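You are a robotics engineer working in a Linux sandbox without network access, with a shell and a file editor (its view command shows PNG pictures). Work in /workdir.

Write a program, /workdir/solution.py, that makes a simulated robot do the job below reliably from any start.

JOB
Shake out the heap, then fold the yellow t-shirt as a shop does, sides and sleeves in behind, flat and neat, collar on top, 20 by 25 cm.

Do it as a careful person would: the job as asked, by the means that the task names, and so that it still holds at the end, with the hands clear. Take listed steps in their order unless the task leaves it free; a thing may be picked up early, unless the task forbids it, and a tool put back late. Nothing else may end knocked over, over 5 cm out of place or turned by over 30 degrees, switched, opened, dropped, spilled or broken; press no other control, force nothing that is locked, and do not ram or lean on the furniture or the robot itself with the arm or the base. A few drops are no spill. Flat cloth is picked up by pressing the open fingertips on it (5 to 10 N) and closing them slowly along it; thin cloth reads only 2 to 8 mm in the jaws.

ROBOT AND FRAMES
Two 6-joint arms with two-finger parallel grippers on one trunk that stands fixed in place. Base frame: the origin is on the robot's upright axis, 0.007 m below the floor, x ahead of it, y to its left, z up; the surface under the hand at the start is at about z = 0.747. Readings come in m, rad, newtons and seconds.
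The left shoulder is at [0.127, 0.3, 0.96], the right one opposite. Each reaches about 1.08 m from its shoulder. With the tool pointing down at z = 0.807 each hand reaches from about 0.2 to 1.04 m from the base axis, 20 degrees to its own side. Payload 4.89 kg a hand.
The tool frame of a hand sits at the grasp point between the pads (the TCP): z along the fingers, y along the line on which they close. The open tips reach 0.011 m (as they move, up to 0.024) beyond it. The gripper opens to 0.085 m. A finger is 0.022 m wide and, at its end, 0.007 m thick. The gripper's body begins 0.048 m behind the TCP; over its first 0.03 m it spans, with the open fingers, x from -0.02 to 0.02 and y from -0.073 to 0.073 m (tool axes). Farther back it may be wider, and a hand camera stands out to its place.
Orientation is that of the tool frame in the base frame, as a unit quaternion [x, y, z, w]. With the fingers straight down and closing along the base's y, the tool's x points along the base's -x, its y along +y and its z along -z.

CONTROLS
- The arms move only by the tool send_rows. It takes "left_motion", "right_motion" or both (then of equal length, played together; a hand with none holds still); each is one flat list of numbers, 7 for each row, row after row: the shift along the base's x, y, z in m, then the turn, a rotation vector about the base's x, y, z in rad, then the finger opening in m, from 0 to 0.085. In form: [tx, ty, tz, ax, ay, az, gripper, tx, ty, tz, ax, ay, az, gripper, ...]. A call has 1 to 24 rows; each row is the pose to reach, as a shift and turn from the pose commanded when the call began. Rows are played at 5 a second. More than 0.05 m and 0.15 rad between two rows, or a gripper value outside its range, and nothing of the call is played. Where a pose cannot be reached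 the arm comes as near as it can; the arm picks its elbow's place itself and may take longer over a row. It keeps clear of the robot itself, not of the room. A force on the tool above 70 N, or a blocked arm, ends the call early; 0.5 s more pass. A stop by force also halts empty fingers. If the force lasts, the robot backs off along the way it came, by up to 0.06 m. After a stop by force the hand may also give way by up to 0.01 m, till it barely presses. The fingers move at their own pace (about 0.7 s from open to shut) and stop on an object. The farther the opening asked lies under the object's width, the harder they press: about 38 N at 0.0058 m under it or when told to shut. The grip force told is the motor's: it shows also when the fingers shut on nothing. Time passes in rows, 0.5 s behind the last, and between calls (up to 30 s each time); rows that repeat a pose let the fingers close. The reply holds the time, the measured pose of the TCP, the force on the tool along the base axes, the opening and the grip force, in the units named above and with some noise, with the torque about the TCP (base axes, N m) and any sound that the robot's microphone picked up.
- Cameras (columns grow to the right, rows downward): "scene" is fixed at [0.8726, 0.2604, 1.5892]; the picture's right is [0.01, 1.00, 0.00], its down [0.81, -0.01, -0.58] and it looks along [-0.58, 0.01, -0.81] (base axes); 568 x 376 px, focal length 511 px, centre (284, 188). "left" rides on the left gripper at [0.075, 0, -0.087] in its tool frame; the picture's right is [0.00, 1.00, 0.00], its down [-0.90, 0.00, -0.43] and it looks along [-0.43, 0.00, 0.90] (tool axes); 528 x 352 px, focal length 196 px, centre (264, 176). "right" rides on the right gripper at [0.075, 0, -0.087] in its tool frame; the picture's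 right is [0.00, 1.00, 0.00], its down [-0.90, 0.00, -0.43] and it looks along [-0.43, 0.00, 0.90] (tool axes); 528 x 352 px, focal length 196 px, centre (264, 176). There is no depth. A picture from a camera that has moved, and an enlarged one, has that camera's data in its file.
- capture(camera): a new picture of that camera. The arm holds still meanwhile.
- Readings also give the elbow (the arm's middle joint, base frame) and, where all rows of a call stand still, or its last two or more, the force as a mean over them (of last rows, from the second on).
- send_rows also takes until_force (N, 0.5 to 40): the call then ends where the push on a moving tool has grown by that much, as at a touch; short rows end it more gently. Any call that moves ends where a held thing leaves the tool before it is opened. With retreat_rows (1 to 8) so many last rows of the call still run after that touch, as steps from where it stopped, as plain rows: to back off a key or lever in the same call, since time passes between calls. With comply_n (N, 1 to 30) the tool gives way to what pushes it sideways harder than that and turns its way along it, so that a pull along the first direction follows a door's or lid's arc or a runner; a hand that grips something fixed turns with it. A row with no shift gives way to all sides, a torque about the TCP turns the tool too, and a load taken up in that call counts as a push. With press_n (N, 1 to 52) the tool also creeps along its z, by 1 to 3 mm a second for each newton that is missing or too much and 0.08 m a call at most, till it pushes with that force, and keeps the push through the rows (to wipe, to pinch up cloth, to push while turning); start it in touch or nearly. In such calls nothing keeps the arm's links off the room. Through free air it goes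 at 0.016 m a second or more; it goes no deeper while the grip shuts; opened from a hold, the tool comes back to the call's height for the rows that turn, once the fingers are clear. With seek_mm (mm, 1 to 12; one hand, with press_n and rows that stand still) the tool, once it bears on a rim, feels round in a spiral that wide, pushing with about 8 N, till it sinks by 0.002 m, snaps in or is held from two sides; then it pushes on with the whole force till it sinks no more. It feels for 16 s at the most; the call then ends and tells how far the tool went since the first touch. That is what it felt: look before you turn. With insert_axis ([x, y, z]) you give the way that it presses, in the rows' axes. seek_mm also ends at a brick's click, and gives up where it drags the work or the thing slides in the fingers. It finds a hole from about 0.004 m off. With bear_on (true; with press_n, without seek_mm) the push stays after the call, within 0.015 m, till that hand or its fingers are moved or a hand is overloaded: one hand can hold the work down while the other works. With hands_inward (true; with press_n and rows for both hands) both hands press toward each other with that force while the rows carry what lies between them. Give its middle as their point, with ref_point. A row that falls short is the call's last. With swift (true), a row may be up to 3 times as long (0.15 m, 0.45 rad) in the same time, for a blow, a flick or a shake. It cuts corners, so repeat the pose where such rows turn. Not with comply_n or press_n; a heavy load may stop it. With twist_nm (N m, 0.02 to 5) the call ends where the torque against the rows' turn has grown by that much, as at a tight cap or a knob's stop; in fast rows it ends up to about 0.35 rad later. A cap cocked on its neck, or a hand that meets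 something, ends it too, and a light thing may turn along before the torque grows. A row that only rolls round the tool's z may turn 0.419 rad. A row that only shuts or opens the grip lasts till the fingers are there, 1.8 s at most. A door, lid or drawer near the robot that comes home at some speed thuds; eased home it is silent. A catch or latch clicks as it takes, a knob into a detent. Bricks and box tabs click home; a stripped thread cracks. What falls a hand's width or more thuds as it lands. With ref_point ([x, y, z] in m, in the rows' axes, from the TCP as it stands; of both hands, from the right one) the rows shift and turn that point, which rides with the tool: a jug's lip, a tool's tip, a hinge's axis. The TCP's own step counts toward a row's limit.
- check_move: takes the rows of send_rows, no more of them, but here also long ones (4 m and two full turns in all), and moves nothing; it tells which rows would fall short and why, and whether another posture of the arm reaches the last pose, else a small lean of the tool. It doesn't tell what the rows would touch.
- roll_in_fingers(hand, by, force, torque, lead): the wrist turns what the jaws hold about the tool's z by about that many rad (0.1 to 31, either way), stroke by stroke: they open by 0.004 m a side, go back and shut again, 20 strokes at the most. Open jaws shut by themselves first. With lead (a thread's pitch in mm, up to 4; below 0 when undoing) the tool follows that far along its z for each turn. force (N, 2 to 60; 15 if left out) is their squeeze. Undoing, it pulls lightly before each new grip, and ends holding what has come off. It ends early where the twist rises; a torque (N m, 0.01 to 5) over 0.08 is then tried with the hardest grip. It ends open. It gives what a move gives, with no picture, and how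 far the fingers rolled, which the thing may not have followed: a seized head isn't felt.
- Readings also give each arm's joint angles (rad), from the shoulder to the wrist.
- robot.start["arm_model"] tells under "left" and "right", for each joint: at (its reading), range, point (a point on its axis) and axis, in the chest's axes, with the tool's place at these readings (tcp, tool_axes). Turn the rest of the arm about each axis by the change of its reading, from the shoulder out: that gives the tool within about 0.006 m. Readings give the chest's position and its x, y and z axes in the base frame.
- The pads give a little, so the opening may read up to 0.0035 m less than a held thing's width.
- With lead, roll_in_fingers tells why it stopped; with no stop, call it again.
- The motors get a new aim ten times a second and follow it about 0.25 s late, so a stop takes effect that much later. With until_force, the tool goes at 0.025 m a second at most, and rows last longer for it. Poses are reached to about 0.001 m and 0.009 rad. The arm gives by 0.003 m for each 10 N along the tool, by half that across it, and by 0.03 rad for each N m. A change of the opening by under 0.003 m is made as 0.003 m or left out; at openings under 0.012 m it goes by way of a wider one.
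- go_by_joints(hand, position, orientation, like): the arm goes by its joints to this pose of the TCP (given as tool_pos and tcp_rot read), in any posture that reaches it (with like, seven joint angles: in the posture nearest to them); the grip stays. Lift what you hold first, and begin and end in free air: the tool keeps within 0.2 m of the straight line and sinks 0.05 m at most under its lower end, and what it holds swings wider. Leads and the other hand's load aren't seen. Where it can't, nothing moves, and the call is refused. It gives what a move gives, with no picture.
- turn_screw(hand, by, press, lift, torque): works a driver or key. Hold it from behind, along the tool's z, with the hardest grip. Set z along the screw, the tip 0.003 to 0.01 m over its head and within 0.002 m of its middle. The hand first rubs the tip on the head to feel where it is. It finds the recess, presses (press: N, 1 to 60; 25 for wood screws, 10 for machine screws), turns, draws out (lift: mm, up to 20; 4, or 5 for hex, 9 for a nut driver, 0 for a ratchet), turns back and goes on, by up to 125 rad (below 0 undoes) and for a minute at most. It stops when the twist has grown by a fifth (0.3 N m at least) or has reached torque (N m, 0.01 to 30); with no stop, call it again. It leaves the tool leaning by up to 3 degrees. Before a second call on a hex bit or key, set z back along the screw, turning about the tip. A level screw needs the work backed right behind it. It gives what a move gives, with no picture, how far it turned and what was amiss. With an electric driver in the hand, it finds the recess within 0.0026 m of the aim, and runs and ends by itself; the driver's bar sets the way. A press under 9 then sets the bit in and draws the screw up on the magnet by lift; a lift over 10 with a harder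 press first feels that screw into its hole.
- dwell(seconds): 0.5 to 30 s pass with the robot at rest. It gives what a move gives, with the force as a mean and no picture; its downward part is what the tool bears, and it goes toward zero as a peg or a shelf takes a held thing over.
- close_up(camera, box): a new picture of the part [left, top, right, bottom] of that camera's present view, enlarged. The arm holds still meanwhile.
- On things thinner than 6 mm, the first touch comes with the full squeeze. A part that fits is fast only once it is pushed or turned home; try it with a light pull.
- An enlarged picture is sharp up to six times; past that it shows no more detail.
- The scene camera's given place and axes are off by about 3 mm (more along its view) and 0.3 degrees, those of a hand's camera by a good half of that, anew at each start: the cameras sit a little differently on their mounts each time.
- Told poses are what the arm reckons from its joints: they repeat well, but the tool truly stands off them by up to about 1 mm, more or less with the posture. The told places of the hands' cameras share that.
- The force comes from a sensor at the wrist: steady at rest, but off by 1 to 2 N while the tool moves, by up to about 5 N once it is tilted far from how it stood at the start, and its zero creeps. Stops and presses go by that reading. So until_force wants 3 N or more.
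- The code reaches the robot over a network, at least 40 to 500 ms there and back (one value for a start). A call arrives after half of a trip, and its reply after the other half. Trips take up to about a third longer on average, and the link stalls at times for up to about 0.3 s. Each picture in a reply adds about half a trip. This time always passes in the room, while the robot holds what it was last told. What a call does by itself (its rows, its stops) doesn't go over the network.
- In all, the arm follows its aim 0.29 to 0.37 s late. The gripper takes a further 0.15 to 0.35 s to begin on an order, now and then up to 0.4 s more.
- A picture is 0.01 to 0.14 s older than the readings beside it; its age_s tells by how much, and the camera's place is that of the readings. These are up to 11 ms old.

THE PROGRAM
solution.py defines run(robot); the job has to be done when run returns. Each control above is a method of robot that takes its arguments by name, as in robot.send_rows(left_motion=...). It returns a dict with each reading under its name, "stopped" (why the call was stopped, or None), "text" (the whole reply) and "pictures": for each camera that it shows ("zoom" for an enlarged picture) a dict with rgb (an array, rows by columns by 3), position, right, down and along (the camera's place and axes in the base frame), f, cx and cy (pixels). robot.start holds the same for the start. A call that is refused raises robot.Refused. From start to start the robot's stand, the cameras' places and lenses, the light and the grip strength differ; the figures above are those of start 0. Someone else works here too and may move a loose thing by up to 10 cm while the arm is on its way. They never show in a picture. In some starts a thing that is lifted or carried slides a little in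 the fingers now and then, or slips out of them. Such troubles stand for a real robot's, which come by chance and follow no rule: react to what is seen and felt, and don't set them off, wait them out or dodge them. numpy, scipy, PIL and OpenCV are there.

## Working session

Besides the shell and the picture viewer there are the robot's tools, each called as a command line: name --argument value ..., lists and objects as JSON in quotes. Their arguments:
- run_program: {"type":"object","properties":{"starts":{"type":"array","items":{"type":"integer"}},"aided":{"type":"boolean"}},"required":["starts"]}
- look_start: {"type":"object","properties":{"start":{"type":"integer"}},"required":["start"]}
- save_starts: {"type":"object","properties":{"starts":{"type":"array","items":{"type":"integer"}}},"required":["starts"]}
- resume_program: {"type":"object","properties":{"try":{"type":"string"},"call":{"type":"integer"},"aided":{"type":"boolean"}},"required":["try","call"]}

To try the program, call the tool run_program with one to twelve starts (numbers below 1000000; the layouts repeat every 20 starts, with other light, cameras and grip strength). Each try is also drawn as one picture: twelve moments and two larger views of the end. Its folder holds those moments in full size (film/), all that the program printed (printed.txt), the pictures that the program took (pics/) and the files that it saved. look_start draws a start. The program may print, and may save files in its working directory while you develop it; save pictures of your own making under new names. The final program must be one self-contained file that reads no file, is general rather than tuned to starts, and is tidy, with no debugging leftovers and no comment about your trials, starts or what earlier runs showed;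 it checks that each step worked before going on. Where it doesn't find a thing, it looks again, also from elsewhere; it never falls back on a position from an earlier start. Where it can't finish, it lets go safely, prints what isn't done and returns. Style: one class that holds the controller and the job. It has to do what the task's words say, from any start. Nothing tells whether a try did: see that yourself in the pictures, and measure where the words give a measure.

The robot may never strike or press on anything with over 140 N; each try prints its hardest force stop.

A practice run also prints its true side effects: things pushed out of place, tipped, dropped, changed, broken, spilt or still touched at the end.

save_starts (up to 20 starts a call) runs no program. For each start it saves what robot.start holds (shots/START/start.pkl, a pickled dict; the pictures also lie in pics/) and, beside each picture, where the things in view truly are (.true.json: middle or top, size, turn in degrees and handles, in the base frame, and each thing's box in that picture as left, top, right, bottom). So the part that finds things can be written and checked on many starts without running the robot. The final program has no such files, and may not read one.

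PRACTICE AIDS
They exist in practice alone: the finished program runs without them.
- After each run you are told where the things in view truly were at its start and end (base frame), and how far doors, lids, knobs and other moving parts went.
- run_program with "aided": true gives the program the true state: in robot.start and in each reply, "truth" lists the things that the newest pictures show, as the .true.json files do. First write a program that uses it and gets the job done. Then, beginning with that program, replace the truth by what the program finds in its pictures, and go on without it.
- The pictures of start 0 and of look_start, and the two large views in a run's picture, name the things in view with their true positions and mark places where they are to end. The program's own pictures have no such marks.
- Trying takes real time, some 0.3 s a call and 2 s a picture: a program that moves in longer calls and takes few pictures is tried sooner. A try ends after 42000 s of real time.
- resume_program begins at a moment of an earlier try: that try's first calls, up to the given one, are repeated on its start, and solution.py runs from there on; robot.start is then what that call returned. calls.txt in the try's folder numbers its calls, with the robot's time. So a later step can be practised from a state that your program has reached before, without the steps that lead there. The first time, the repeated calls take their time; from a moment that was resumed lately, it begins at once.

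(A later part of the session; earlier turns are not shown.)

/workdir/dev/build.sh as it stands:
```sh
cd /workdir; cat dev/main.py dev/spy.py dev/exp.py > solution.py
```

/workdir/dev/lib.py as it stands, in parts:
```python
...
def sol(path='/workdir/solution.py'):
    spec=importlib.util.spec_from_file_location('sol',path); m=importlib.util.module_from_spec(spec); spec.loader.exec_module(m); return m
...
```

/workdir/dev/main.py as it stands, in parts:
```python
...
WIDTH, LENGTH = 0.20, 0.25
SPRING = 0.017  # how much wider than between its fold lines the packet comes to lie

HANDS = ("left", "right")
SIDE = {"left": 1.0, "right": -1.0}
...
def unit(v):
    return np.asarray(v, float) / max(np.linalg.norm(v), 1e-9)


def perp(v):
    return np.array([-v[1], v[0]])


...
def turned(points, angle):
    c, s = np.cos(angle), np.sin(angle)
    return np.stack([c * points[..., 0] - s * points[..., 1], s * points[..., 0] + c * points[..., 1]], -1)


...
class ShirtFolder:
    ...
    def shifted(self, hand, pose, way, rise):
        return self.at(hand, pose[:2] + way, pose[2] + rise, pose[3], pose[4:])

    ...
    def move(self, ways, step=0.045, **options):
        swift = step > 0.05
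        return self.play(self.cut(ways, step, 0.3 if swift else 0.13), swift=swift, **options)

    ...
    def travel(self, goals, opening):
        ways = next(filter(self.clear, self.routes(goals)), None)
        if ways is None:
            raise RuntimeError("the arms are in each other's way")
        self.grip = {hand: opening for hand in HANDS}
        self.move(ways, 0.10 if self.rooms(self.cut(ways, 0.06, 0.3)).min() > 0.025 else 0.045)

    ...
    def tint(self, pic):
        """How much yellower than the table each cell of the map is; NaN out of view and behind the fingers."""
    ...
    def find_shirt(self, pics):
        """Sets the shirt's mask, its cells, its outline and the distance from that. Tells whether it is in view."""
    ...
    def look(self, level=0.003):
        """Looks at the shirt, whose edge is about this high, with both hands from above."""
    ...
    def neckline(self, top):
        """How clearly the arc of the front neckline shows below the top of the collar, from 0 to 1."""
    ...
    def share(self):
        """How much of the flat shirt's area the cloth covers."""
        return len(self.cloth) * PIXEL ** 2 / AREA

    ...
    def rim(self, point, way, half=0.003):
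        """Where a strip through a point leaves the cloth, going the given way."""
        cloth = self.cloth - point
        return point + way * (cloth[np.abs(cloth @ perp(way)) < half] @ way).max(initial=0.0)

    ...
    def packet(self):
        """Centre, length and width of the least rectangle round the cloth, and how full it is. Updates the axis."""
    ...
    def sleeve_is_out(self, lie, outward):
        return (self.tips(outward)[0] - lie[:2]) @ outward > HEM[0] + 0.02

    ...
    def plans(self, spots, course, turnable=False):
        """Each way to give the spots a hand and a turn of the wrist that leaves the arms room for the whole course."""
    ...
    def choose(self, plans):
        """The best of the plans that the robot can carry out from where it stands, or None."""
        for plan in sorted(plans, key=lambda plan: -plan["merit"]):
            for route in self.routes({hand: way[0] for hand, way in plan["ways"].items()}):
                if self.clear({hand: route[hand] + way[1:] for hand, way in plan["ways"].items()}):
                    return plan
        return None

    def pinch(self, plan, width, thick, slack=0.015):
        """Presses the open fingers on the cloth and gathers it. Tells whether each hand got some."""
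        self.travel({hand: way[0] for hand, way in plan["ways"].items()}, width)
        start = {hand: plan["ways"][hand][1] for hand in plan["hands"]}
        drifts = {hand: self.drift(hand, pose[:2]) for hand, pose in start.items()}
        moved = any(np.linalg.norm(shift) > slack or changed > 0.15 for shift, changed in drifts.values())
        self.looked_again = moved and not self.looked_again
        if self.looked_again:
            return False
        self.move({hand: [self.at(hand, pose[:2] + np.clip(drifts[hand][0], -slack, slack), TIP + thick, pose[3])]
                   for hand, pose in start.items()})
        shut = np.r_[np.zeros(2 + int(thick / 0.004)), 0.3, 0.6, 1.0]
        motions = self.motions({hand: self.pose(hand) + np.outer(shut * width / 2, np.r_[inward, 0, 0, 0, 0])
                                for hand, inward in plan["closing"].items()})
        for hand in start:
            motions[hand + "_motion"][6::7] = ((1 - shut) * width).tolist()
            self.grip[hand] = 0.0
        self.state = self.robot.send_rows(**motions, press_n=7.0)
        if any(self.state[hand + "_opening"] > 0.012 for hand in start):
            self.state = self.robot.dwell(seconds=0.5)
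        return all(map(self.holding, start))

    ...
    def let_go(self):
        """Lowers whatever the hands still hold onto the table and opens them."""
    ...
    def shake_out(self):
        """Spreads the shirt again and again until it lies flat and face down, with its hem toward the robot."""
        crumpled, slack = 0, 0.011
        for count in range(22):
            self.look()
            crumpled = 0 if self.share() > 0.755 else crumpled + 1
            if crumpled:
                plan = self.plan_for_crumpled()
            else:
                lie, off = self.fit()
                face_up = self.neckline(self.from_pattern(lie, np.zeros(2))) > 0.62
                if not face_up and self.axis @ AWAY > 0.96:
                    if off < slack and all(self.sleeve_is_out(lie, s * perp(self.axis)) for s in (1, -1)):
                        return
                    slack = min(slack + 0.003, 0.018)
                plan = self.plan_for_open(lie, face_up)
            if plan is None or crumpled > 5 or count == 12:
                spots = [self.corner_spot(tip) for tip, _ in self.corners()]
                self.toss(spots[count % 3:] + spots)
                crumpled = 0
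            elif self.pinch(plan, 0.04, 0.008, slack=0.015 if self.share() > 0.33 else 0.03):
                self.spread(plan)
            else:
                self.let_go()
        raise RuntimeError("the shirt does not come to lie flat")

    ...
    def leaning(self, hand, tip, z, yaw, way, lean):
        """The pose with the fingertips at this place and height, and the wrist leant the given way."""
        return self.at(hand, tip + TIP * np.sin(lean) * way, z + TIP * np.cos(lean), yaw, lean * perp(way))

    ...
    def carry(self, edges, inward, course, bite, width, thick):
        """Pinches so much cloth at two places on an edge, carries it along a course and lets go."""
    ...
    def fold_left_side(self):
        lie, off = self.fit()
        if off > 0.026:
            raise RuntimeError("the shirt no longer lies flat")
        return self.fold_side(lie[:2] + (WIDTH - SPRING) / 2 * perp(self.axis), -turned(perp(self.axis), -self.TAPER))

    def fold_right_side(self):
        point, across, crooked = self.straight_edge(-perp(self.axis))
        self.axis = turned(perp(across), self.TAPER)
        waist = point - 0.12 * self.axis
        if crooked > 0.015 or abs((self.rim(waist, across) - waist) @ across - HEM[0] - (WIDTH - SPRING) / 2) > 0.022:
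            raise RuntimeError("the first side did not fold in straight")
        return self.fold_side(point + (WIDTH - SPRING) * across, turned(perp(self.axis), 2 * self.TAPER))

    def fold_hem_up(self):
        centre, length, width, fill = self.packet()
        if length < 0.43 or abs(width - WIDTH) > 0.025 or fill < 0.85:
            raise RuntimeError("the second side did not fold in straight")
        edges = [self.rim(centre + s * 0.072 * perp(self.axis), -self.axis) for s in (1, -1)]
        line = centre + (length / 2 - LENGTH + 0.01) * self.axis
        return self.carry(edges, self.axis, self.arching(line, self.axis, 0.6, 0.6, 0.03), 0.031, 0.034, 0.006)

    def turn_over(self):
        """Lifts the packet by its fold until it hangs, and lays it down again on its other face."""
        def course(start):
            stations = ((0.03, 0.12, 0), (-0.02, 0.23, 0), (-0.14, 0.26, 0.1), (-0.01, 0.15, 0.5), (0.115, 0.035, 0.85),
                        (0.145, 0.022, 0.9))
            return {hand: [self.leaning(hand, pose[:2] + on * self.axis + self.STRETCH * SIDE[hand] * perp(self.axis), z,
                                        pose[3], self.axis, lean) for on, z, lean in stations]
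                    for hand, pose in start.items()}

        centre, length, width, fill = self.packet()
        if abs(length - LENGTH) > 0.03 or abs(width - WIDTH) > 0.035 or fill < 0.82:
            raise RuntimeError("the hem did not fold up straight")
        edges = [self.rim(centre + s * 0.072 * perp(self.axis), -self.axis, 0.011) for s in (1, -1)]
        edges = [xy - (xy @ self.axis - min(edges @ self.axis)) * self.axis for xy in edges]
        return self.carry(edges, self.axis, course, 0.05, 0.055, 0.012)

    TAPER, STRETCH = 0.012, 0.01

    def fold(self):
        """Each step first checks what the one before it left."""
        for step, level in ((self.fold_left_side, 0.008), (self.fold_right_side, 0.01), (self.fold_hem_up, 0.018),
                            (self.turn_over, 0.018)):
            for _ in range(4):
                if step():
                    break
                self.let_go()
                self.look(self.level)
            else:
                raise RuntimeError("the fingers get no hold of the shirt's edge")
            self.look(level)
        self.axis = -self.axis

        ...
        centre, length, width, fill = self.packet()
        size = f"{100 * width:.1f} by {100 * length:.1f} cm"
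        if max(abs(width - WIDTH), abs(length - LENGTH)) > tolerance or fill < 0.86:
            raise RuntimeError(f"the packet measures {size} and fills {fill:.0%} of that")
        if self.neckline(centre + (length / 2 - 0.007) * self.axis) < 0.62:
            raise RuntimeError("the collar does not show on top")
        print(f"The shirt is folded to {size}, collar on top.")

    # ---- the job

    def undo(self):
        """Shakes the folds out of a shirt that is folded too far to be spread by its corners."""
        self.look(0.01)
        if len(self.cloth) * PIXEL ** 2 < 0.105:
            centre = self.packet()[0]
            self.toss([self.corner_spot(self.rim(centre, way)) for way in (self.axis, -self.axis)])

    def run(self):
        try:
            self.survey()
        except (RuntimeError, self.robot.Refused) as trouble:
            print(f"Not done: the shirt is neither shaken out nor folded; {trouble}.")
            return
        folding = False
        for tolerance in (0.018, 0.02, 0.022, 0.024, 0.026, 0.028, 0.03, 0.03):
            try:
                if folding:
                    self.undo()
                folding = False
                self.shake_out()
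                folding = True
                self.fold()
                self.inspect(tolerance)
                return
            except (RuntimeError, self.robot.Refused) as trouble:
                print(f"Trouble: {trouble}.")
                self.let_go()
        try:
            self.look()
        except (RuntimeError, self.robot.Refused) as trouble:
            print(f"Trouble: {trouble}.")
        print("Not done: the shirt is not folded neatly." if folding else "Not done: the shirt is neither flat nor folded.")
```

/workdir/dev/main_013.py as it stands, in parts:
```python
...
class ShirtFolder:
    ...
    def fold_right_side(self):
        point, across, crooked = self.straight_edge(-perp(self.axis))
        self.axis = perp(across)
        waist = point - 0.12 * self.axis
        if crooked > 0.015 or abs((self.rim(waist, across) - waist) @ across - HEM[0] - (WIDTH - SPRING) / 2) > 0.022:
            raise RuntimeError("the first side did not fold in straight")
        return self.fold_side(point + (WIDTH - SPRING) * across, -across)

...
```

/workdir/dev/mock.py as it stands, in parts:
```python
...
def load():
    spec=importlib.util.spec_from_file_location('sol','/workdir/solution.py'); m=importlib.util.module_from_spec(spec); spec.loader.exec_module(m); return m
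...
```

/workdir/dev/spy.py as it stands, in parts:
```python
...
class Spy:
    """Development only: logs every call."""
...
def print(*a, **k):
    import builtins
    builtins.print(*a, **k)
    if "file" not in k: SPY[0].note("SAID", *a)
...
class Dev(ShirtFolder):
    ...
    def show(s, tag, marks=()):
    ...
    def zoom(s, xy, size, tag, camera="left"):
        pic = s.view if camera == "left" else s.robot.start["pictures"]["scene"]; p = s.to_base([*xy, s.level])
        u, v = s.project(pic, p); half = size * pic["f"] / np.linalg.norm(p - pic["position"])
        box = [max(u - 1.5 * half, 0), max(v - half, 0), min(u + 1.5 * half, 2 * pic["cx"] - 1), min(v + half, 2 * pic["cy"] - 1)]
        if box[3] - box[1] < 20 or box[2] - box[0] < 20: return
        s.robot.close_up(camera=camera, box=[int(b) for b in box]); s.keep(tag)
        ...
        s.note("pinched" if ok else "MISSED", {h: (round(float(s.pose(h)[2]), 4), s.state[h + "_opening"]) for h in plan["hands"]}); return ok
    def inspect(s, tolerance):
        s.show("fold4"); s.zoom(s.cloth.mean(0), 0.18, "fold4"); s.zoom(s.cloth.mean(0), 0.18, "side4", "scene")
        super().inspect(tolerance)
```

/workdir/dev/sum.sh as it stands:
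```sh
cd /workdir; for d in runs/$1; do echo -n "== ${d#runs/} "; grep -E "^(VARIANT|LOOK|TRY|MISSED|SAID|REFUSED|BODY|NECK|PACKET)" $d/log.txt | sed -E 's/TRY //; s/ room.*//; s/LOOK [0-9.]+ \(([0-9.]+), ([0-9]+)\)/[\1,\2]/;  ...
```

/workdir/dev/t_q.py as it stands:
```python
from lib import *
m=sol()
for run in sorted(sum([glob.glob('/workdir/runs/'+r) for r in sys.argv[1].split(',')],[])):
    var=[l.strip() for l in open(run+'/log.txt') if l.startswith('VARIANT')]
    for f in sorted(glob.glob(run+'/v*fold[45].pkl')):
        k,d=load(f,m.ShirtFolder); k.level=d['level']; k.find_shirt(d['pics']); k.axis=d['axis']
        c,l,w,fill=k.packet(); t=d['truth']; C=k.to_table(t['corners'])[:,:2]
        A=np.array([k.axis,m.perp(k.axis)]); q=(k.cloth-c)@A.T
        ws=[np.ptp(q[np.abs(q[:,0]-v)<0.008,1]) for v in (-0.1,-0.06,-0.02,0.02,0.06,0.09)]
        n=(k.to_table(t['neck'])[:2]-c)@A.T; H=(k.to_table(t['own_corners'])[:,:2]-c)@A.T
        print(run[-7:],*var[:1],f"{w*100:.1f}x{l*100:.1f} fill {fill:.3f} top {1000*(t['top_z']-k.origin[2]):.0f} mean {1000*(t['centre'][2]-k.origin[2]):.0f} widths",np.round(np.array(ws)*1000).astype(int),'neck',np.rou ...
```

```bash
cd /workdir; sh dev/sum.sh '014_*' | sed -E 's/SAID The shirt is folded to//' | grep .; cd dev; python3 t_q.py '014_*' | sed 's/ quad.*//; s/VARIANT//'; python3 t_folds.py '014_*' 'z*fold3,z*fold4,z*fold5' 0.0012 3
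```

```text
== 014_start61 VARIANT 0.006 0.008 [0.17,121] [0.17,128] corners= [0.59,49] edge~ [0.92,26] b0.005 [0.079,0.071] n0.446 b0.005 [0.079,0.071] fold0  [0.7,30] fold1  [0.5,39] P0.472 0.197 0.956 fold2  [0.26,52] P0.232 0.198 0.927 fold3  [0.29,38] P0.261 0.202 0.917 n1.0  20.2 by 26.1 cm,collar on top. P0.261 0.202 0.917 [0.29,35] [0.29,33] [0.29,32] 
== 014_start64 VARIANT 0.012 0.008 [0.17,116] [0.17,128] corners~ [0.65,41] edge~ [0.77,29] b0.066 [0.062,-0.012] n0.299 sleeves~ [0.78,31] b0.028 [0.062,0.061] n0.227 side~ [0.83,35] b0.022 [0.072,0.084] n0.375 hem= [0.93,21] b0.006 [0.043,0.037] n0.243 b0.006 [0.043,0.037] fold0  [0.71,33] fold1  [0.48,34] P0.47 0.189 0.957 fold2  [0.25,44] P0.227 0.189 0.945 fold3  [0.26,34] P0.248 0.198 0.91 n1.0  19.8 by 24.8 cm,collar on top. P0.248 0.198 0.91 [0.26,34] [0.27,30] 
== 014_start74 VARIANT 0.018 0.008 [0.17,111] [0.17,128] corners= [0.63,54] edge~ [0.92,25] b0.007 [0.079,0.069] n0.374 b0.007 [0.079,0.069] fold0  [0.7,34] fold1  [0.5,37] P0.476 0.195 0.948 fold2  [0.25,45] P0.228 0.194 0.946 fold3  [0.27,37] P0.253 0.21 0.897 n0.978  21.0 by 25.3 cm,collar on top. P0.253 0.21 0.897 [0.27,39] [0.27,34] [0.28,33] 
== 014_start75 VARIANT 0.006 0.02 [0.17,115] [0.17,128] corners= [0.52,44] edge~ [0.83,29] b0.055 [0.064,0.041] n0.374 side~ [0.9,40] b0.02 [0.069,0.094] n0.974 side~ [0.85,38] b0.045 [0.091,0.071] n0.513 sleeves~ [0.69,27] edge~ [0.94,25] b0.007 [0.082,0.072] n0.421 b0.007 [0.082,0.072] fold0  [0.71,29] fold1  [0.52,41] P0.478 0.199 0.945 fold2  [0.26,52] P0.233 0.197 0.968 fold3  [0.28,37] P0.252 0.203 0.926 n1.0  20.3 by 25.2 cm,collar on top. P0.252 0.203 0.926 [0.28,37] [0.28,35] [0.28,31] 
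== 014_start76 VARIANT 0.012 0.02 [0.17,130] [0.17,128] corners= [0.53,50] edge~ [0.81,45] b0.036 [0.064,0.038] n0.645 side= [0.82,52] b0.067 [0.073,0.095] n0.383 sleeves~ [0.7,42] edge~ [0.92,27] b0.008 [0.084,0.078] n0.534 b0.008 [0.084,0.078] fold0  [0.7,27] fold1  [0.51,39] P0.479 0.201 0.952 fold2  [0.25,42] P0.238 0.2 0.919 fold3  [0.27,42] P0.257 0.209 0.905 n0.978  20.9 by 25.7 cm,collar on top. P0.257 0.209 0.905 [0.28,34] [0.28,32] [0.28,31] 
== 014_start77 VARIANT 0.018 0.02 [0.17,114] [0.17,128] corners= [0.61,35] edge~ [0.81,27] b0.026 [0.008,0.058] n0.261 side~ [0.89,31] b0.038 [0.085,0.096] n0.962 sleeves~ [0.73,31] edge~ [0.87,28] b0.011 [0.039,0.075] n0.96 side= [0.91,31] b0.018 [0.097,0.088] n0.998 SAID CAP 
== 014_start81 VARIANT 0.006 0.008 [0.17,121] [0.17,128] corners= [0.68,37] edge~ [0.95,25] b0.009 [0.091,0.077] n0.309 b0.009 [0.091,0.077] fold0  [0.71,28] fold1  [0.51,29] P0.483 0.196 0.948 fold2  [0.26,49] P0.236 0.197 0.908 fold3  [0.28,35] P0.254 0.224 0.852 SAID BAD the packet measures 22.4 by 25.4 cm and fills 85% of that P0.254 0.224 0.852 [0.29,34] [0.29,33] [0.29,34] 
== 014_start84 VARIANT 0.012 0.008 [0.17,116] [0.17,127] corners= [0.73,38] edge~ [0.91,29] b0.006 [0.06,0.074] n0.361 b0.006 [0.06,0.074] fold0  [0.72,42] fold1  [0.51,38] P0.478 0.198 0.95 fold2  [0.26,43] P0.23 0.196 0.979 fold3  [0.29,34] P0.256 0.224 0.875 SAID BAD the packet measures 22.4 by 25.6 cm and fills 88% of that P0.256 0.224 0.875 [0.29,33] [0.29,32] [0.29,33] 
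== 014_start94 VARIANT 0.018 0.008 [0.17,111] [0.17,127] corners= [0.57,44] edge~ [0.85,31] b0.036 [0.003,0.065] n0.36 side~ [0.92,23] b0.031 [0.074,0.093] n0.969 sleeves~ [0.7,25] edge~ [0.94,27] b0.011 [0.057,0.093] n0.936 side= [0.96,27] b0.008 [0.094,0.094] n0.982 SAID CAP 
== 014_start95 VARIANT 0.006 0.02 [0.17,115] [0.17,128] corners= [0.69,39] edge~ [0.9,22] b0.009 [0.037,0.072] n0.259 b0.009 [0.037,0.072] fold0  [0.72,30] fold1  [0.49,31] P0.479 0.19 0.954 fold2  [0.25,45] P0.237 0.188 0.915 fold3  [0.25,33] P0.249 0.197 0.917 n1.0  19.7 by 24.9 cm,collar on top. P0.249 0.197 0.917 [0.26,33] [0.26,32] [0.26,33] 
== 014_start96 VARIANT 0.012 0.02 [0.17,130] [0.17,128] corners= [0.64,62] edge~ [0.91,28] b0.007 [0.077,0.071] n0.412 b0.007 [0.077,0.071] fold0  [0.7,33] fold1  [0.49,39] P0.475 0.196 0.944 fold2  [0.25,45] P0.231 0.195 0.978 fold3  [0.26,38] P0.251 0.212 0.867 n0.992  21.2 by 25.1 cm,collar on top. P0.251 0.212 0.867 [0.27,36] [0.27,35] [0.27,30] 
== 014_start97 VARIANT 0.018 0.02 [0.17,114] [0.17,128] corners= [0.62,36] edge~ [0.94,22] b0.006 [0.079,0.073] n0.345 b0.006 [0.079,0.073] fold0  [0.72,23] fold1  [0.51,24] P0.473 0.194 0.934 fold2  [0.25,43] P0.226 0.188 0.951 fold3  [0.27,34] P0.247 0.205 0.888 n0.985  20.5 by 24.7 cm,collar on top. P0.247 0.205 0.888 [0.28,33] [0.28,32] [0.28,29] 
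start61  0.006 0.008 20.2x26.1 fill 0.917 top 38 mean 14 widths [192 187 195 201 203 194] neck [123  -5] hem [72 60]
start61  0.006 0.008 20.2x25.7 fill 0.933 top 32 mean 13 widths [191 193 196 199 203 193] neck [120  -4] hem [73 58]
start64  0.012 0.008 19.8x24.8 fill 0.910 top 34 mean 14 widths [183 176 190 198 197 184] neck [112  -5] hem [76 93]
start64  0.012 0.008 19.9x24.7 fill 0.919 top 30 mean 12 widths [185 179 192 200 198 186] neck [113  -4] hem [78 99]
start74  0.018 0.008 21.0x25.3 fill 0.897 top 37 mean 14 widths [194 192 198 204 212 204] neck [115  -3] hem [90 79]
start74  0.018 0.008 21.0x25.3 fill 0.907 top 33 mean 13 widths [194 194 197 201 211 205] neck [117  -5] hem [98 79]
start75  0.006 0.02 20.3x25.2 fill 0.926 top 37 mean 15 widths [189 191 193 198 206 191] neck [120 -11] hem [86 85]
start75  0.006 0.02 20.6x25.2 fill 0.925 top 31 mean 13 widths [190 195 196 200 209 197] neck [120 -14] hem [91 86]
start76  0.012 0.02 20.9x25.7 fill 0.905 top 42 mean 14 widths [200 194 198 206 208 187] neck [124   0] hem [92 93]
start76  0.012 0.02 20.8x25.5 fill 0.912 top 31 mean 12 widths [200 197 200 206 207 189] neck [122   2] hem [89 92]
start81  0.006 0.008 22.4x25.4 fill 0.852 top 35 mean 13 widths [188 194 206 220 223 203] neck [117   4] hem [100  67]
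start81  0.006 0.008 22.1x25.1 fill 0.871 top 34 mean 12 widths [191 195 207 217 222 200] neck [113   6] hem [94 69]
start84  0.012 0.008 22.4x25.6 fill 0.875 top 34 mean 13 widths [192 198 208 216 224 222] neck [121 -18] hem [83 74]
start84  0.012 0.008 22.2x25.4 fill 0.893 top 33 mean 11 widths [194 200 208 216 222 220] neck [121 -16] hem [87 75]
start95  0.006 0.02 19.7x24.9 fill 0.917 top 33 mean 13 widths [182 179 184 194 198 197] neck [119  14] hem [102  82]
start95  0.006 0.02 19.8x24.8 fill 0.916 top 33 mean 12 widths [183 180 188 194 199 197] neck [118  13] hem [102  83]
start96  0.012 0.02 21.2x25.1 fill 0.867 top 38 mean 13 widths [193 179 193 201 212 201] neck [121 -13] hem [83 75]
start96  0.012 0.02 21.5x25.0 fill 0.881 top 30 mean 12 widths [192 185 193 204 216 214] neck [122 -15] hem [86 74]
start97  0.018 0.02 20.5x24.7 fill 0.888 top 34 mean 11 widths [188 174 184 196 207 200] neck [119 -11] hem [88 94]
start97  0.018 0.02 20.7x24.7 fill 0.894 top 29 mean 10 widths [187 182 187 198 207 204] neck [119 -12] hem [94 93]
```

View /workdir/dev/o.png

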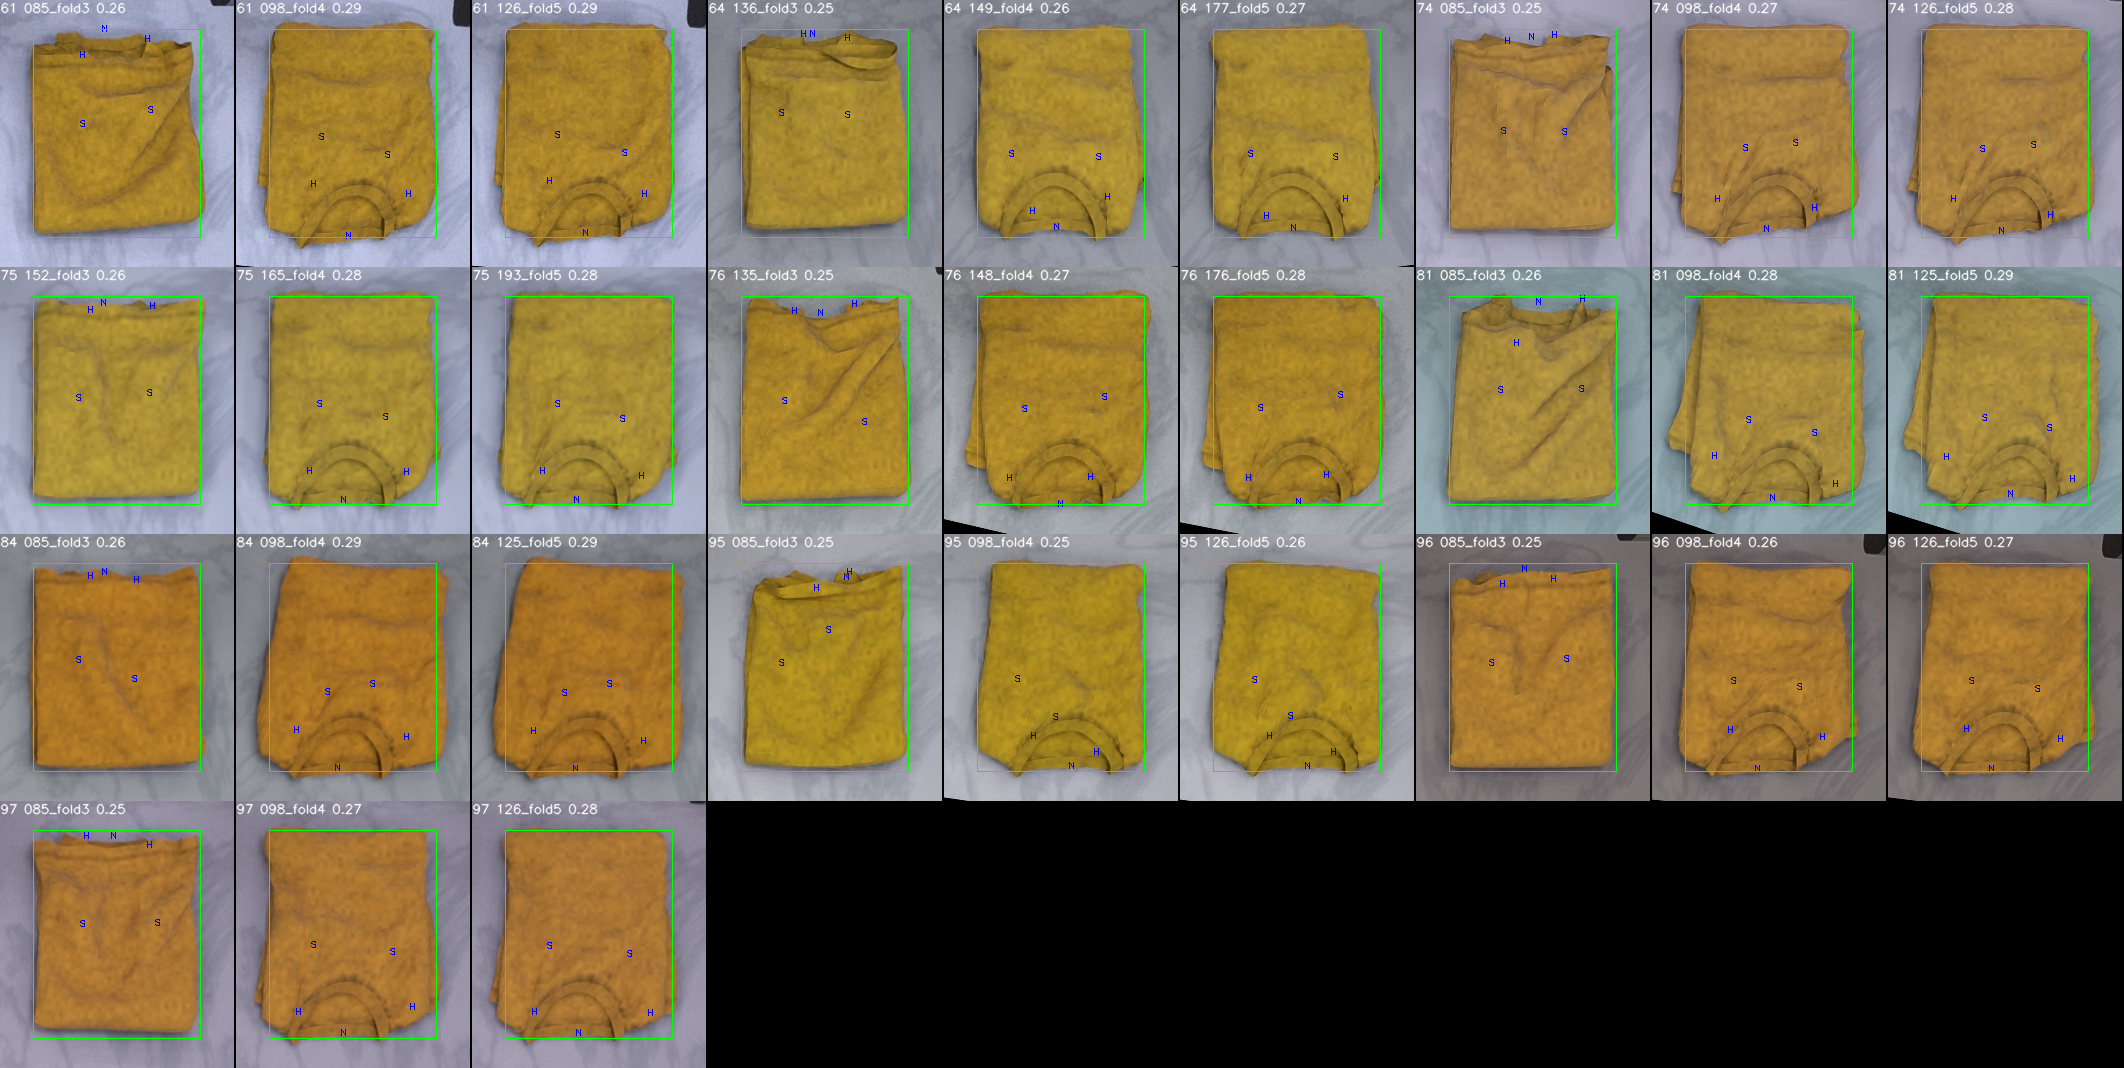

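```bash
cd /workdir; grep -h "send_rows" runs/014_start96/log.txt | tail -10 | cut -c1-230; python3 - <<'E'
s=open('dev/main.py').read()
def rep(a,b):
    global s
    assert s.count(a)==1,a
    s=s.replace(a,b)
rep("-turned(perp(self.axis), -self.TAPER))","-perp(self.axis))")
rep("turned(perp(across), self.TAPER)","perp(across)")
rep("turned(perp(self.axis), 2 * self.TAPER))","-across)")
rep("SPRING = 0.017 ","SPRING = 0.022 ")
rep("    TAPER, STRETCH = 0.012, 0.01\n\n",'''    def pat(self):
        """Presses the packet flat along both sides, from the fold toward the collar."""
        def course(start):
            return {hand: [] for hand in start}

        centre, length = self.packet()[:2]
        for back, side in product((0.022, 0.09, 0.155), (0.072, -0.072)):
            spot = centre + (length / 2 - back) * self.axis + side * perp(self.axis), self.axis
            plan = self.choose(self.plans([spot], course, turnable=True))
            if plan is not None:
                hand, = plan["hands"]
                above, down = plan["ways"][hand]
                self.travel({hand: way[0] for hand, way in plan["ways"].items()}, 0.02)
                self.move({hand: [self.shifted(hand, down, 0, 0.025)]})
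                self.move({hand: [self.shifted(hand, down, 0, 0.004)]}, until_force=4.0)
        return True

''')
rep('''            return {hand: [self.leaning(hand, pose[:2] + on * self.axis + self.STRETCH * SIDE[hand] * perp(self.axis), z,
                                        pose[3], self.axis, lean) for on, z, lean in stations]
                    for hand, pose in start.items()}
''','''            apart = 0.012 * unit(start["left"][:2] - start["right"][:2])
            return {hand: [self.leaning(hand, pose[:2] + on * self.axis + SIDE[hand] * apart, z, pose[3], self.axis, lean)
                           for on, z, lean in stations] for hand, pose in start.items()}
''')
rep('''Lifts the packet by its fold until it hangs, and lays''','''Lifts the packet by its fold, drawn taut, until it hangs, and lays''')
rep("(self.turn_over, 0.018)):","(self.turn_over, 0.018), (self.pat, 0.016)):")
rep("LENGTH + 0.01)","LENGTH + 0.012)")
open('dev/main.py','w').write(s)
E
ls runs/014_start96/pics | head; cat runs/014_start96/calls.txt | head -8; cat dev/t_table.py
```

```text
#104 real 2265 cpu 0.0 sim 165.9 send_rows {'left_motion': 6, 'right_motion': 6, 'swift': True} | l [0.8333, 0.184, 0.9098] F[0.2, -0.1, -0.1] o0.0201 g0.1 | r [0.8652, 0.0373, 0.9089] F[0.3, -0.1, 0.0] o0.0201 g0.0
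#105 real 2275 cpu 0.0 sim 167.5 send_rows {'left_motion': 3, 'right_motion': 3, 'swift': False} | l [0.8347, 0.1845, 0.7816] F[-0.8, 0.7, 4.5] o0.0201 g0.1 | r [0.8655, 0.037, 0.7829] F[-0.4, 0.0, 7.5] o0.0201 g0.7
#106 real 2300 cpu 0.0 sim 169.1 send_rows {'left_motion': 3, 'right_motion': 3, 'swift': False} | l [0.8337, 0.1839, 0.9064] F[-0.1, 0.3, 0.7] o0.0201 g0.1 | r [0.8643, 0.0372, 0.9059] F[0.0, 0.2, 0.1] o0.0201 g0.1
#111 real 2304 cpu 0.0 sim 174.2 send_rows {'left_motion': 13, 'right_motion': 13, 'swift': False} | l [0.7592, 0.1651, 0.9093] F[-0.4, -0.2, 0.0] o0.0201 g0.1 | r [0.7883, 0.0246, 0.9088] F[0.5, 0.7, 0.3] o0.0201 g0.1
#112 real 2313 cpu 0.0 sim 175.7 send_rows {'left_motion': 3, 'right_motion': 3, 'swift': False} | l [0.7589, 0.1652, 0.7815] F[-1.2, 0.2, 3.5] o0.0201 g0.7 | r [0.7884, 0.0239, 0.7822] F[-1.2, -0.2, 5.5] o0.0201 g0.3
#113 real 2339 cpu 0.0 sim 177.4 send_rows {'left_motion': 3, 'right_motion': 3, 'swift': False} | l [0.7574, 0.1652, 0.9073] F[0.1, 0.5, 0.4] o0.0201 g0.1 | r [0.7873, 0.0239, 0.9065] F[0.1, 0.6, 0.0] o0.0201 g0.1
#118 real 2341 cpu 0.0 sim 180.8 send_rows {'left_motion': 3, 'right_motion': 3, 'swift': False} | l [0.7007, 0.1526, 0.9086] F[-0.6, -0.1, 0.0] o0.0201 g0.1 | r [0.7288, 0.0117, 0.9093] F[0.1, 0.9, 0.6] o0.0201 g0.1
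#119 real 2352 cpu 0.0 sim 182.3 send_rows {'left_motion': 3, 'right_motion': 3, 'swift': False} | l [0.7012, 0.1533, 0.7814] F[-1.0, 0.1, 4.4] o0.0201 g0.6 | r [0.73, 0.0126, 0.7816] F[-0.7, -1.0, 7.0] o0.0201 g0.0
#120 real 2370 cpu 0.0 sim 184.2 send_rows {'left_motion': 3, 'right_motion': 3, 'swift': False} | l [0.699, 0.1528, 0.9082] F[0.2, 0.0, 0.2] o0.0201 g0.1 | r [0.729, 0.0118, 0.9072] F[0.1, 0.0, 0.2] o0.0201 g0.0
#123 real 2373 cpu 0.0 sim 187.5 send_rows {'left_motion': 6, 'right_motion': 6, 'swift': True} | l [0.5416, 0.2374, 1.3084] F[-0.3, 0.3, -0.1] o0.0853 g0.0 | r [0.5744, -0.0612, 1.3086] F[0.1, 0.2, -0.2] o0.0853 g0.0
000_left.json
000_left.png
000_right.json
000_right.png
000_scene.json
000_scene.png
003_left.json
003_left.png
004_right.json
004_right.png
1 0.2 s check_move
2 3.0 s send_rows
3 3.4 s capture
4 3.9 s capture
5 9.0 s send_rows
6 12.2 s send_rows
7 12.8 s check_move
8 15.4 s send_rows
import pickle, numpy as np, cv2, glob, time
from PIL import Image
def project(pic, pts):
    d = pts - pic["position"]
    depth = np.maximum(d @ pic["along"], 1e-3)
    return (pic["cx"] + pic["f"] * (d @ pic["right"]) / depth, pic["cy"] + pic["f"] * (d @ pic["down"]) / depth)
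def sample(pic, img, pts):
    u,v=project(pic,pts); h,w=img.shape[:2]
    ok=(u>=0)&(v>=0)&(u<=w-1)&(v<=h-1)
    return cv2.remap(img,(u-0.0).astype('f4'),(v-0.0).astype('f4'),cv2.INTER_LINEAR),ok,u,v
def rim_map(pic):
    rgb=cv2.GaussianBlur(pic['rgb'].astype('f4'),(0,0),0.7)+8
    red=np.log(rgb[...,0]/rgb[...,2])
    k=np.ones((9,9),np.uint8)
    return cv2.morphologyEx(red,cv2.MORPH_TOPHAT,k)
def find(pics,z):
    s=0.004
    xs=np.arange(0.0,1.35,s); ys=np.arange(-1.15,1.15,s)
    X,Y=np.meshgrid(xs,ys,indexing='ij')
    rims=[rim_map(p) for p in pics]
    best=None
    def profiles(yaw):
        c,sn=np.cos(yaw),np.sin(yaw)
        P=np.stack([c*X-sn*Y,sn*X+c*Y,np.full_like(X,z)],-1)
        E=[]
        for p,r in zip(pics,rims):
            e,ok,u,v=sample(p,r,P); e=np.minimum(e,0.3); e[~ok]=np.nan; E.append(e)
        e=np.nan_to_num(np.fmin(*E))
        return e
    for yaw in np.radians(np.arange(-20,20.1,1.0)):
        e=profiles(yaw); a=e.sum(1)[xs<0.6]
        if best is None or a.max()>best[0]: best=(a.max(),yaw)
    y0=best[1]
    for yaw in y0+np.radians(np.arange(-0.75,0.8,0.25)):
        e=profiles(yaw); a=e.sum(1)[xs<0.6]
        if a.max()>best[0]: best=(a.max(),yaw)
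    yaw=best[1]; e=profiles(yaw)
    i=np.argmax(e.sum(1)[xs<0.6]); near=xs[i]
    b=np.percentile(e[i:i+int(0.6/s)],40,axis=0)
    l=ys[np.argmax(b*(ys>0.2))]; r=ys[np.argmax(b*(ys<-0.2))]
    a=np.percentile(e[:,(ys>r)&(ys<l)],50,axis=1)
    return yaw,near,l,r,e,a,xs
if __name__=='__main__':
    T=[]
    for i in [0,1,2,4,5,6,7,10,11,12,13,14]:
        pics=[pickle.load(open(f'runs/004_start{i}/{h}.pkl','rb')) for h in ('left','right')]
        import json
        z=min(c[2] for c in json.load(open(f'shots/{i}/pics/000_left.true.json'))['things'][0]['own_corners'])-0.001
        t=time.time(); yaw,near,l,r,e,a,xs=find(pics,z)
        far=xs[np.argmax(a*(xs>near+0.5))]
        print(i,z,round(np.degrees(yaw),2),round(near,3),round(l,3),round(r,3),'w',round(l-r,3),'d',round(far-near,3),'c',round((l+r)/2,3),round(time.time()-t,2))
        T.append((e[::-1,::-1]/0.3*255).astype('u1'))
    Image.fromarray(np.vstack([np.hstack(T[k:k+3]) for k in (0,3,6,9)])).save('dev/o.png')
```

```bash
cd /workdir; python3 - <<'E'
s=open('dev/main.py').read()
a=s.index("    def turn_over(self):"); b=s.index("    # ---- the job")
s=s[:a]+'''    def checked_packet(self, complaint):
        centre, length, width, fill = self.packet()
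        if max(abs(length - LENGTH), abs(width - WIDTH)) > 0.035 or fill < 0.8:
            raise RuntimeError(complaint)
        return centre, length

    def turn_over(self):
        """Lifts the packet by its fold, drawn taut, until it hangs, and lays it down again on its other face."""
        def course(start):
            stations = ((0.03, 0.12, 0), (-0.02, 0.23, 0), (-0.14, 0.26, 0.1), (-0.01, 0.15, 0.5), (0.115, 0.035, 0.85),
                        (0.145, 0.022, 0.9))
            apart = 0.012 * unit(start["left"][:2] - start["right"][:2])
            return {hand: [self.leaning(hand, pose[:2] + on * self.axis + SIDE[hand] * apart, z, pose[3], self.axis, lean)
                           for on, z, lean in stations] for hand, pose in start.items()}

        centre, _ = self.checked_packet("the hem did not fold up straight")
        sides = [centre + side * perp(self.axis) for side in (GRIP_ASIDE, -GRIP_ASIDE)]
        back = max(np.linalg.norm(self.rim(xy, -self.axis, 0.011) - xy) for xy in sides)
        if not self.carry([xy - back * self.axis for xy in sides], self.axis, course, 0.05, 0.055, 0.012):
            return False
        self.axis = -self.axis
        return True

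    def pat(self):
        """Presses the packet flat along both sides, from the fold toward the collar."""
        centre, length = self.checked_packet("the packet came apart as it was turned over")
        for side, up in product((GRIP_ASIDE, -GRIP_ASIDE), (0.022, 0.09, 0.155)):
            spot = centre + (up - length / 2) * self.axis + side * perp(self.axis), self.axis
            plan = self.choose(self.plans([spot], lambda start: {hand: [] for hand in start}, turnable=True))
            if plan is not None:
                hand, = plan["hands"]
                self.approach(plan, 0.02)
                down = plan["ways"][hand][1]
                self.move({hand: [self.shifted(hand, down, 0, 0.025)]})
                self.move({hand: [self.shifted(hand, down, 0, 0.005)]}, until_force=5.0)
        return True

    def fold(self):
        """Each step first checks what the one before it left."""
        for step, level in ((self.fold_left_side, 0.008), (self.fold_right_side, 0.01), (self.fold_hem_up, 0.018),
                            (self.turn_over, 0.018), (self.pat, 0.016)):
            for _ in range(4):
                if step():
                    break
                self.let_go()
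                self.look(self.level)
            else:
                raise RuntimeError("the fingers get no hold of the shirt's edge")
            self.look(level)

    def inspect(self, tolerance):
        centre, length, width, fill = self.packet()
        size = f"{100 * width:.1f} by {100 * length:.1f} cm"
        if max(abs(width - WIDTH), abs(length - LENGTH)) > tolerance or fill < 0.925 - 3 * tolerance:
            raise RuntimeError(f"the packet measures {size} and fills {fill:.0%} of that")
        if self.neckline(centre + (length / 2 - 0.007) * self.axis) < 0.62:
            raise RuntimeError("the collar does not show on top")
        print(f"The shirt is folded to {size}, collar on top.")

'''+s[b:]
def rep(a,b):
    global s
    assert s.count(a)==1,a
    s=s.replace(a,b)
rep('''        edges = [self.rim(centre + s * 0.072 * perp(self.axis), -self.axis) for s in (1, -1)]''','''        edges = [self.rim(centre + side * perp(self.axis), -self.axis) for side in (GRIP_ASIDE, -GRIP_ASIDE)]''')
rep('''comes to lie
''','''comes to lie
GRIP_ASIDE = 0.072  # how far from its middle line the hands take it
''')
rep('''    def pinch(self, plan,''','''    def approach(self, plan, opening):
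        self.travel({hand: way[0] for hand, way in plan["ways"].items()}, opening)

    def pinch(self, plan,''')
rep('''        self.travel({hand: way[0] for hand, way in plan["ways"].items()}, width)
''','''        self.approach(plan, width)
''')
rep('''                    if off < slack and all(self.sleeve_is_out(lie, s * perp(self.axis)) for s in (1, -1)):
''','''                    sleeves_out = all(self.sleeve_is_out(lie, side * perp(self.axis)) for side in (1, -1))
                    if sleeves_out and off < slack and self.share() > 1 - 10.5 * slack:
''')
rep("(0.018, 0.02, 0.022, 0.024, 0.026, 0.028, 0.03, 0.03)","(0.014, 0.016, 0.018, 0.022, 0.026, 0.03)")
open('dev/main.py','w').write(s)
s=open('dev/spy.py').read()
rep('''    def inspect(s, tolerance):
        s.show("fold4"); s.zoom(s.cloth.mean(0), 0.18, "fold4"); s.zoom(s.cloth.mean(0), 0.18, "side4", "scene")''','''    def pat(s):
        s.show("fold4"); s.zoom(s.cloth.mean(0), 0.18, "fold4"); return super().pat()
    def inspect(s, tolerance):
        s.show("fold5"); s.zoom(s.cloth.mean(0), 0.18, "fold5")''')
open('dev/spy.py','w').write(s)
E
cat > dev/exp.py <<'E'

CAP = 500
def run(robot):
    k = Dev(Spy(robot))
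    try:
        k.run()
    except TimeoutError:
        print("CAP")
E
sh dev/build.sh; timeout 550 python3 dev/mock.py 2 7 | tail -8
cd dev; cat runs 2>/dev/null; cat ../runs/014_start96/pics/003_left.json; cat > t_marg.py <<'E'
from lib import *
import json
m=sol()
def pic(f):
    d=json.load(open(f[:-4]+'.json')); p={k:(np.array(v) if isinstance(v,list) else v) for k,v in d.items()}; p['rgb']=np.array(Image.open(f).convert('RGB')); return p
rows=[]
for run in sorted(sum([glob.glob('/workdir/runs/'+r) for r in sys.argv[1].split(',')],[]),key=lambda r:int(r.split('start')[1])%20):
    f=sorted(glob.glob(run+'/v*.pkl'))[2]; k,d=load(f,m.ShirtFolder); k.find_shirt(d['pics'])
    t=np.nan_to_num(np.fmin.reduce([k.tint(p) for p in d['pics']])); ins=t[k.field<-0.008]; out=t[10:390,15:-15][k.field[10:390,15:-15]>0.012]
    print(run.split('start')[1],[l.strip()[6:40] for l in open(run+'/log.txt') if l.startswith('TABLE')][0],'in',np.round(np.percentile(ins,[1,50]),2),'out',np.round(np.percentile(out,[99]),2), 'share %.2f'%k.share(), d['truth']['lies_open'] if d['truth'] else '')
E
python3 t_marg.py '011_*,012_*,013_*,014_*'
```

```text
The shirt is folded to 18.6 by 24.2 cm, collar on top.
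2 sim 198.0 awake 100 calls 168 {'room': 0.024, 'stretch': 0.8, 'len': 2.061, 'turn': 3.571} []
    corners False room 0.195 | corners True room 0.154 | side True room 0.11 | hem True room 0.088 | fold0  room 0.043 | fold1  room 0.077 | fold2  room 0.024 | fold3  room 0.024 | SAID The shirt is folded to 18.6 by 24.2 cm, collar on top.
The shirt is folded to 18.9 by 24.4 cm, collar on top.
7 sim 170.8 awake 82 calls 152 {'room': 0.024, 'stretch': 0.8, 'len': 2.136, 'turn': 3.818} []
    corners False room 0.064 | side True room 0.054 | hem True room 0.062 | fold0  room 0.089 | fold1  room 0.078 | fold2  room 0.024 | fold3  room 0.024 | SAID The shirt is folded to 18.9 by 24.4 cm, collar on top.
{"position": [0.2859, 0.1702, 1.4487], "right": [-0.0015, 1.0, -0.0017], "down": [0.9029, 0.002, 0.43], "along": [0.43, -0.0009, -0.9029], "f": 196.0, "cx": 264.0, "cy": 176.0, "age_s": 0.047}20 4.25 [0.266, 0.186, 0.747] near 0. in [0.71 0.8 ] out [0.04] share 0.50 0.52
40 3.75 [0.266, 0.196, 0.746] near 0. in [0.84 0.95] out [0.03] share 0.80 0.81
21 4.25 [0.29, 0.176, 0.741] near 0.1 in [1.13 1.28] out [0.03] share 0.90 0.93
41 4.25 [0.29, 0.176, 0.74] near 0.13 in [0.8 0.9] out [0.02] share 0.90 0.92
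81 4.5 [0.29, 0.174, 0.74] near 0.134 in [0.89 0.99] out [0.03] share 0.95 0.95
61 4.25 [0.286, 0.174, 0.74] near 0.1 in [1.12 1.25] out [0.02] share 0.92 0.92
22 -7.25 [0.418, 0.114, 0.74] near 0. in [0.81 0.92] out [0.03] share 0.70 0.71
42 -7.25 [0.418, 0.114, 0.739] near 0 in [1.06 1.3 ] out [0.02] share 0.55 0.55
23 -7.5 [0.334, 0.138, 0.741] near 0. in [1.03 1.22] out [0.03] share 0.41 0.42
43 -7.25 [0.338, 0.13, 0.741] near 0. in [0.95 1.06] out [0.04] share 0.90 0.89
24 -11.0 [0.326, -0.072, 0.736] near  in [0.76 0.86] out [0.02] share 0.95 0.95
44 -11.25 [0.33, -0.076, 0.736] near  in [0.99 1.15] out [0.02] share 0.91 0.9
64 -11.0 [0.326, -0.072, 0.735] near  in [0.91 1.01] out [0.02] share 0.76 0.77
84 -11.0 [0.326, -0.074, 0.736] near  in [0.94 1.07] out [0.02] share 0.92 0.91
25 -9.75 [0.33, -0.068, 0.738] near 0 in [1.04 1.18] out [0.02] share 0.81 0.81
45 -10.0 [0.334, -0.066, 0.738] near  in [0.74 0.83] out [0.02] share 0.75 0.79
26 -8.5 [0.366, -0.04, 0.747] near 0. in [0.98 1.23] out [0.01] share 0.64 0.65
46 -8.75 [0.366, -0.04, 0.747] near 0 in [0.98 1.17] out [0.02] share 0.74 0.75
27 9.25 [0.282, 0.182, 0.746] near 0. in [1.1  1.33] out [0.02] share 0.55 0.55
47 9.5 [0.282, 0.182, 0.746] near 0.1 in [1.17 1.34] out [0.02] share 0.86 0.87
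28 3.75 [0.302, 0.192, 0.736] near 0. in [1.15 1.28] out [0.03] share 0.59 0.6
48 3.75 [0.302, 0.196, 0.736] near 0. in [1.05 1.19] out [0.04] share 0.83 0.84
29 3.75 [0.286, 0.16, 0.732] near 0.1 in [1.1  1.27] out [0.04] share 0.91 0.9
49 3.75 [0.286, 0.168, 0.732] near 0. in [0.99 1.13] out [0.05] share 0.92 0.92
30 -9.25 [0.298, -0.04, 0.745] near 0 in [0.98 1.11] out [0.03] share 0.73 0.73
31 -0.75 [0.19, 0.168, 0.736] near 0. in [1.02 1.17] out [0.02] share 0.59 0.6
32 -1.75 [0.198, 0.194, 0.731] near 0 in [0.79 0.9 ] out [0.02] share 0.87 0.86
33 10.75 [0.314, 0.148, 0.741] near 0 in [0.86 0.95] out [0.03] share 0.66 0.67
34 -4.75 [0.346, 0.108, 0.731] near 0 in [0.93 1.07] out [0.04] share 0.49 0.51
54 -5.0 [0.342, 0.118, 0.731] near 0. in [1.03 1.13] out [0.02] share 0.92 0.92
74 -4.75 [0.342, 0.11, 0.73] near 0.0 in [0.85 0.97] out [0.02] share 0.93 0.92
94 -5.0 [0.342, 0.118, 0.731] near 0. in [0.86 0.95] out [0.02] share 0.83 0.85
35 -4.5 [0.242, 0.15, 0.735] near 0.1 in [0.93 1.05] out [0.02] share 0.92 0.91
55 -4.25 [0.246, 0.144, 0.735] near 0 in [1.02 1.18] out [0.02] share 0.91 0.91
95 -4.0 [0.246, 0.146, 0.734] near 0. in [1.06 1.21] out [0.02] share 0.91 0.9
75 -4.5 [0.242, 0.148, 0.734] near 0. in [0.91 1.04] out [0.03] share 0.83 0.83
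36 6.0 [0.27, 0.16, 0.748] near 0.154 in [0.88 1.07] out [0.03] share 0.68 0.7
56 6.0 [0.266, 0.17, 0.748] near 0.15 in [0.89 1.02] out [0.02] share 0.90 0.93
76 6.25 [0.27, 0.162, 0.749] near 0.1 in [1.08 1.28] out [0.03] share 0.82 0.81
96 6.25 [0.27, 0.164, 0.749] near 0.1 in [1.04 1.2 ] out [0.02] share 0.92 0.91
37 -5.5 [0.326, 0.118, 0.733] near 0. in [0.9  1.02] out [0.02] share 0.58 0.59
57 -5.25 [0.33, 0.112, 0.733] near 0. in [0.77 0.86] out [0.02] share 0.91 0.92
97 -5.25 [0.33, 0.112, 0.733] near 0. in [0.91 1.01] out [0.02] share 0.92 0.94
77 -5.25 [0.33, 0.11, 0.733] near 0.0 in [1.38 1.64] out [0.04] share 0.80 0.81
38 -4.25 [0.254, 0.14, 0.745] near 0. in [0.88 1.03] out [0.03] share 0.90 0.9
58 -4.25 [0.254, 0.14, 0.746] near 0. in [0.89 1.04] out [0.03] share 0.88 0.88
39 6.0 [0.27, 0.176, 0.745] near 0.15 in [1.01 1.18] out [0.02] share 0.50 0.51
59 6.0 [0.27, 0.176, 0.745] near 0.15 in [1.07 1.24] out [0.03] share 0.87 0.88
```

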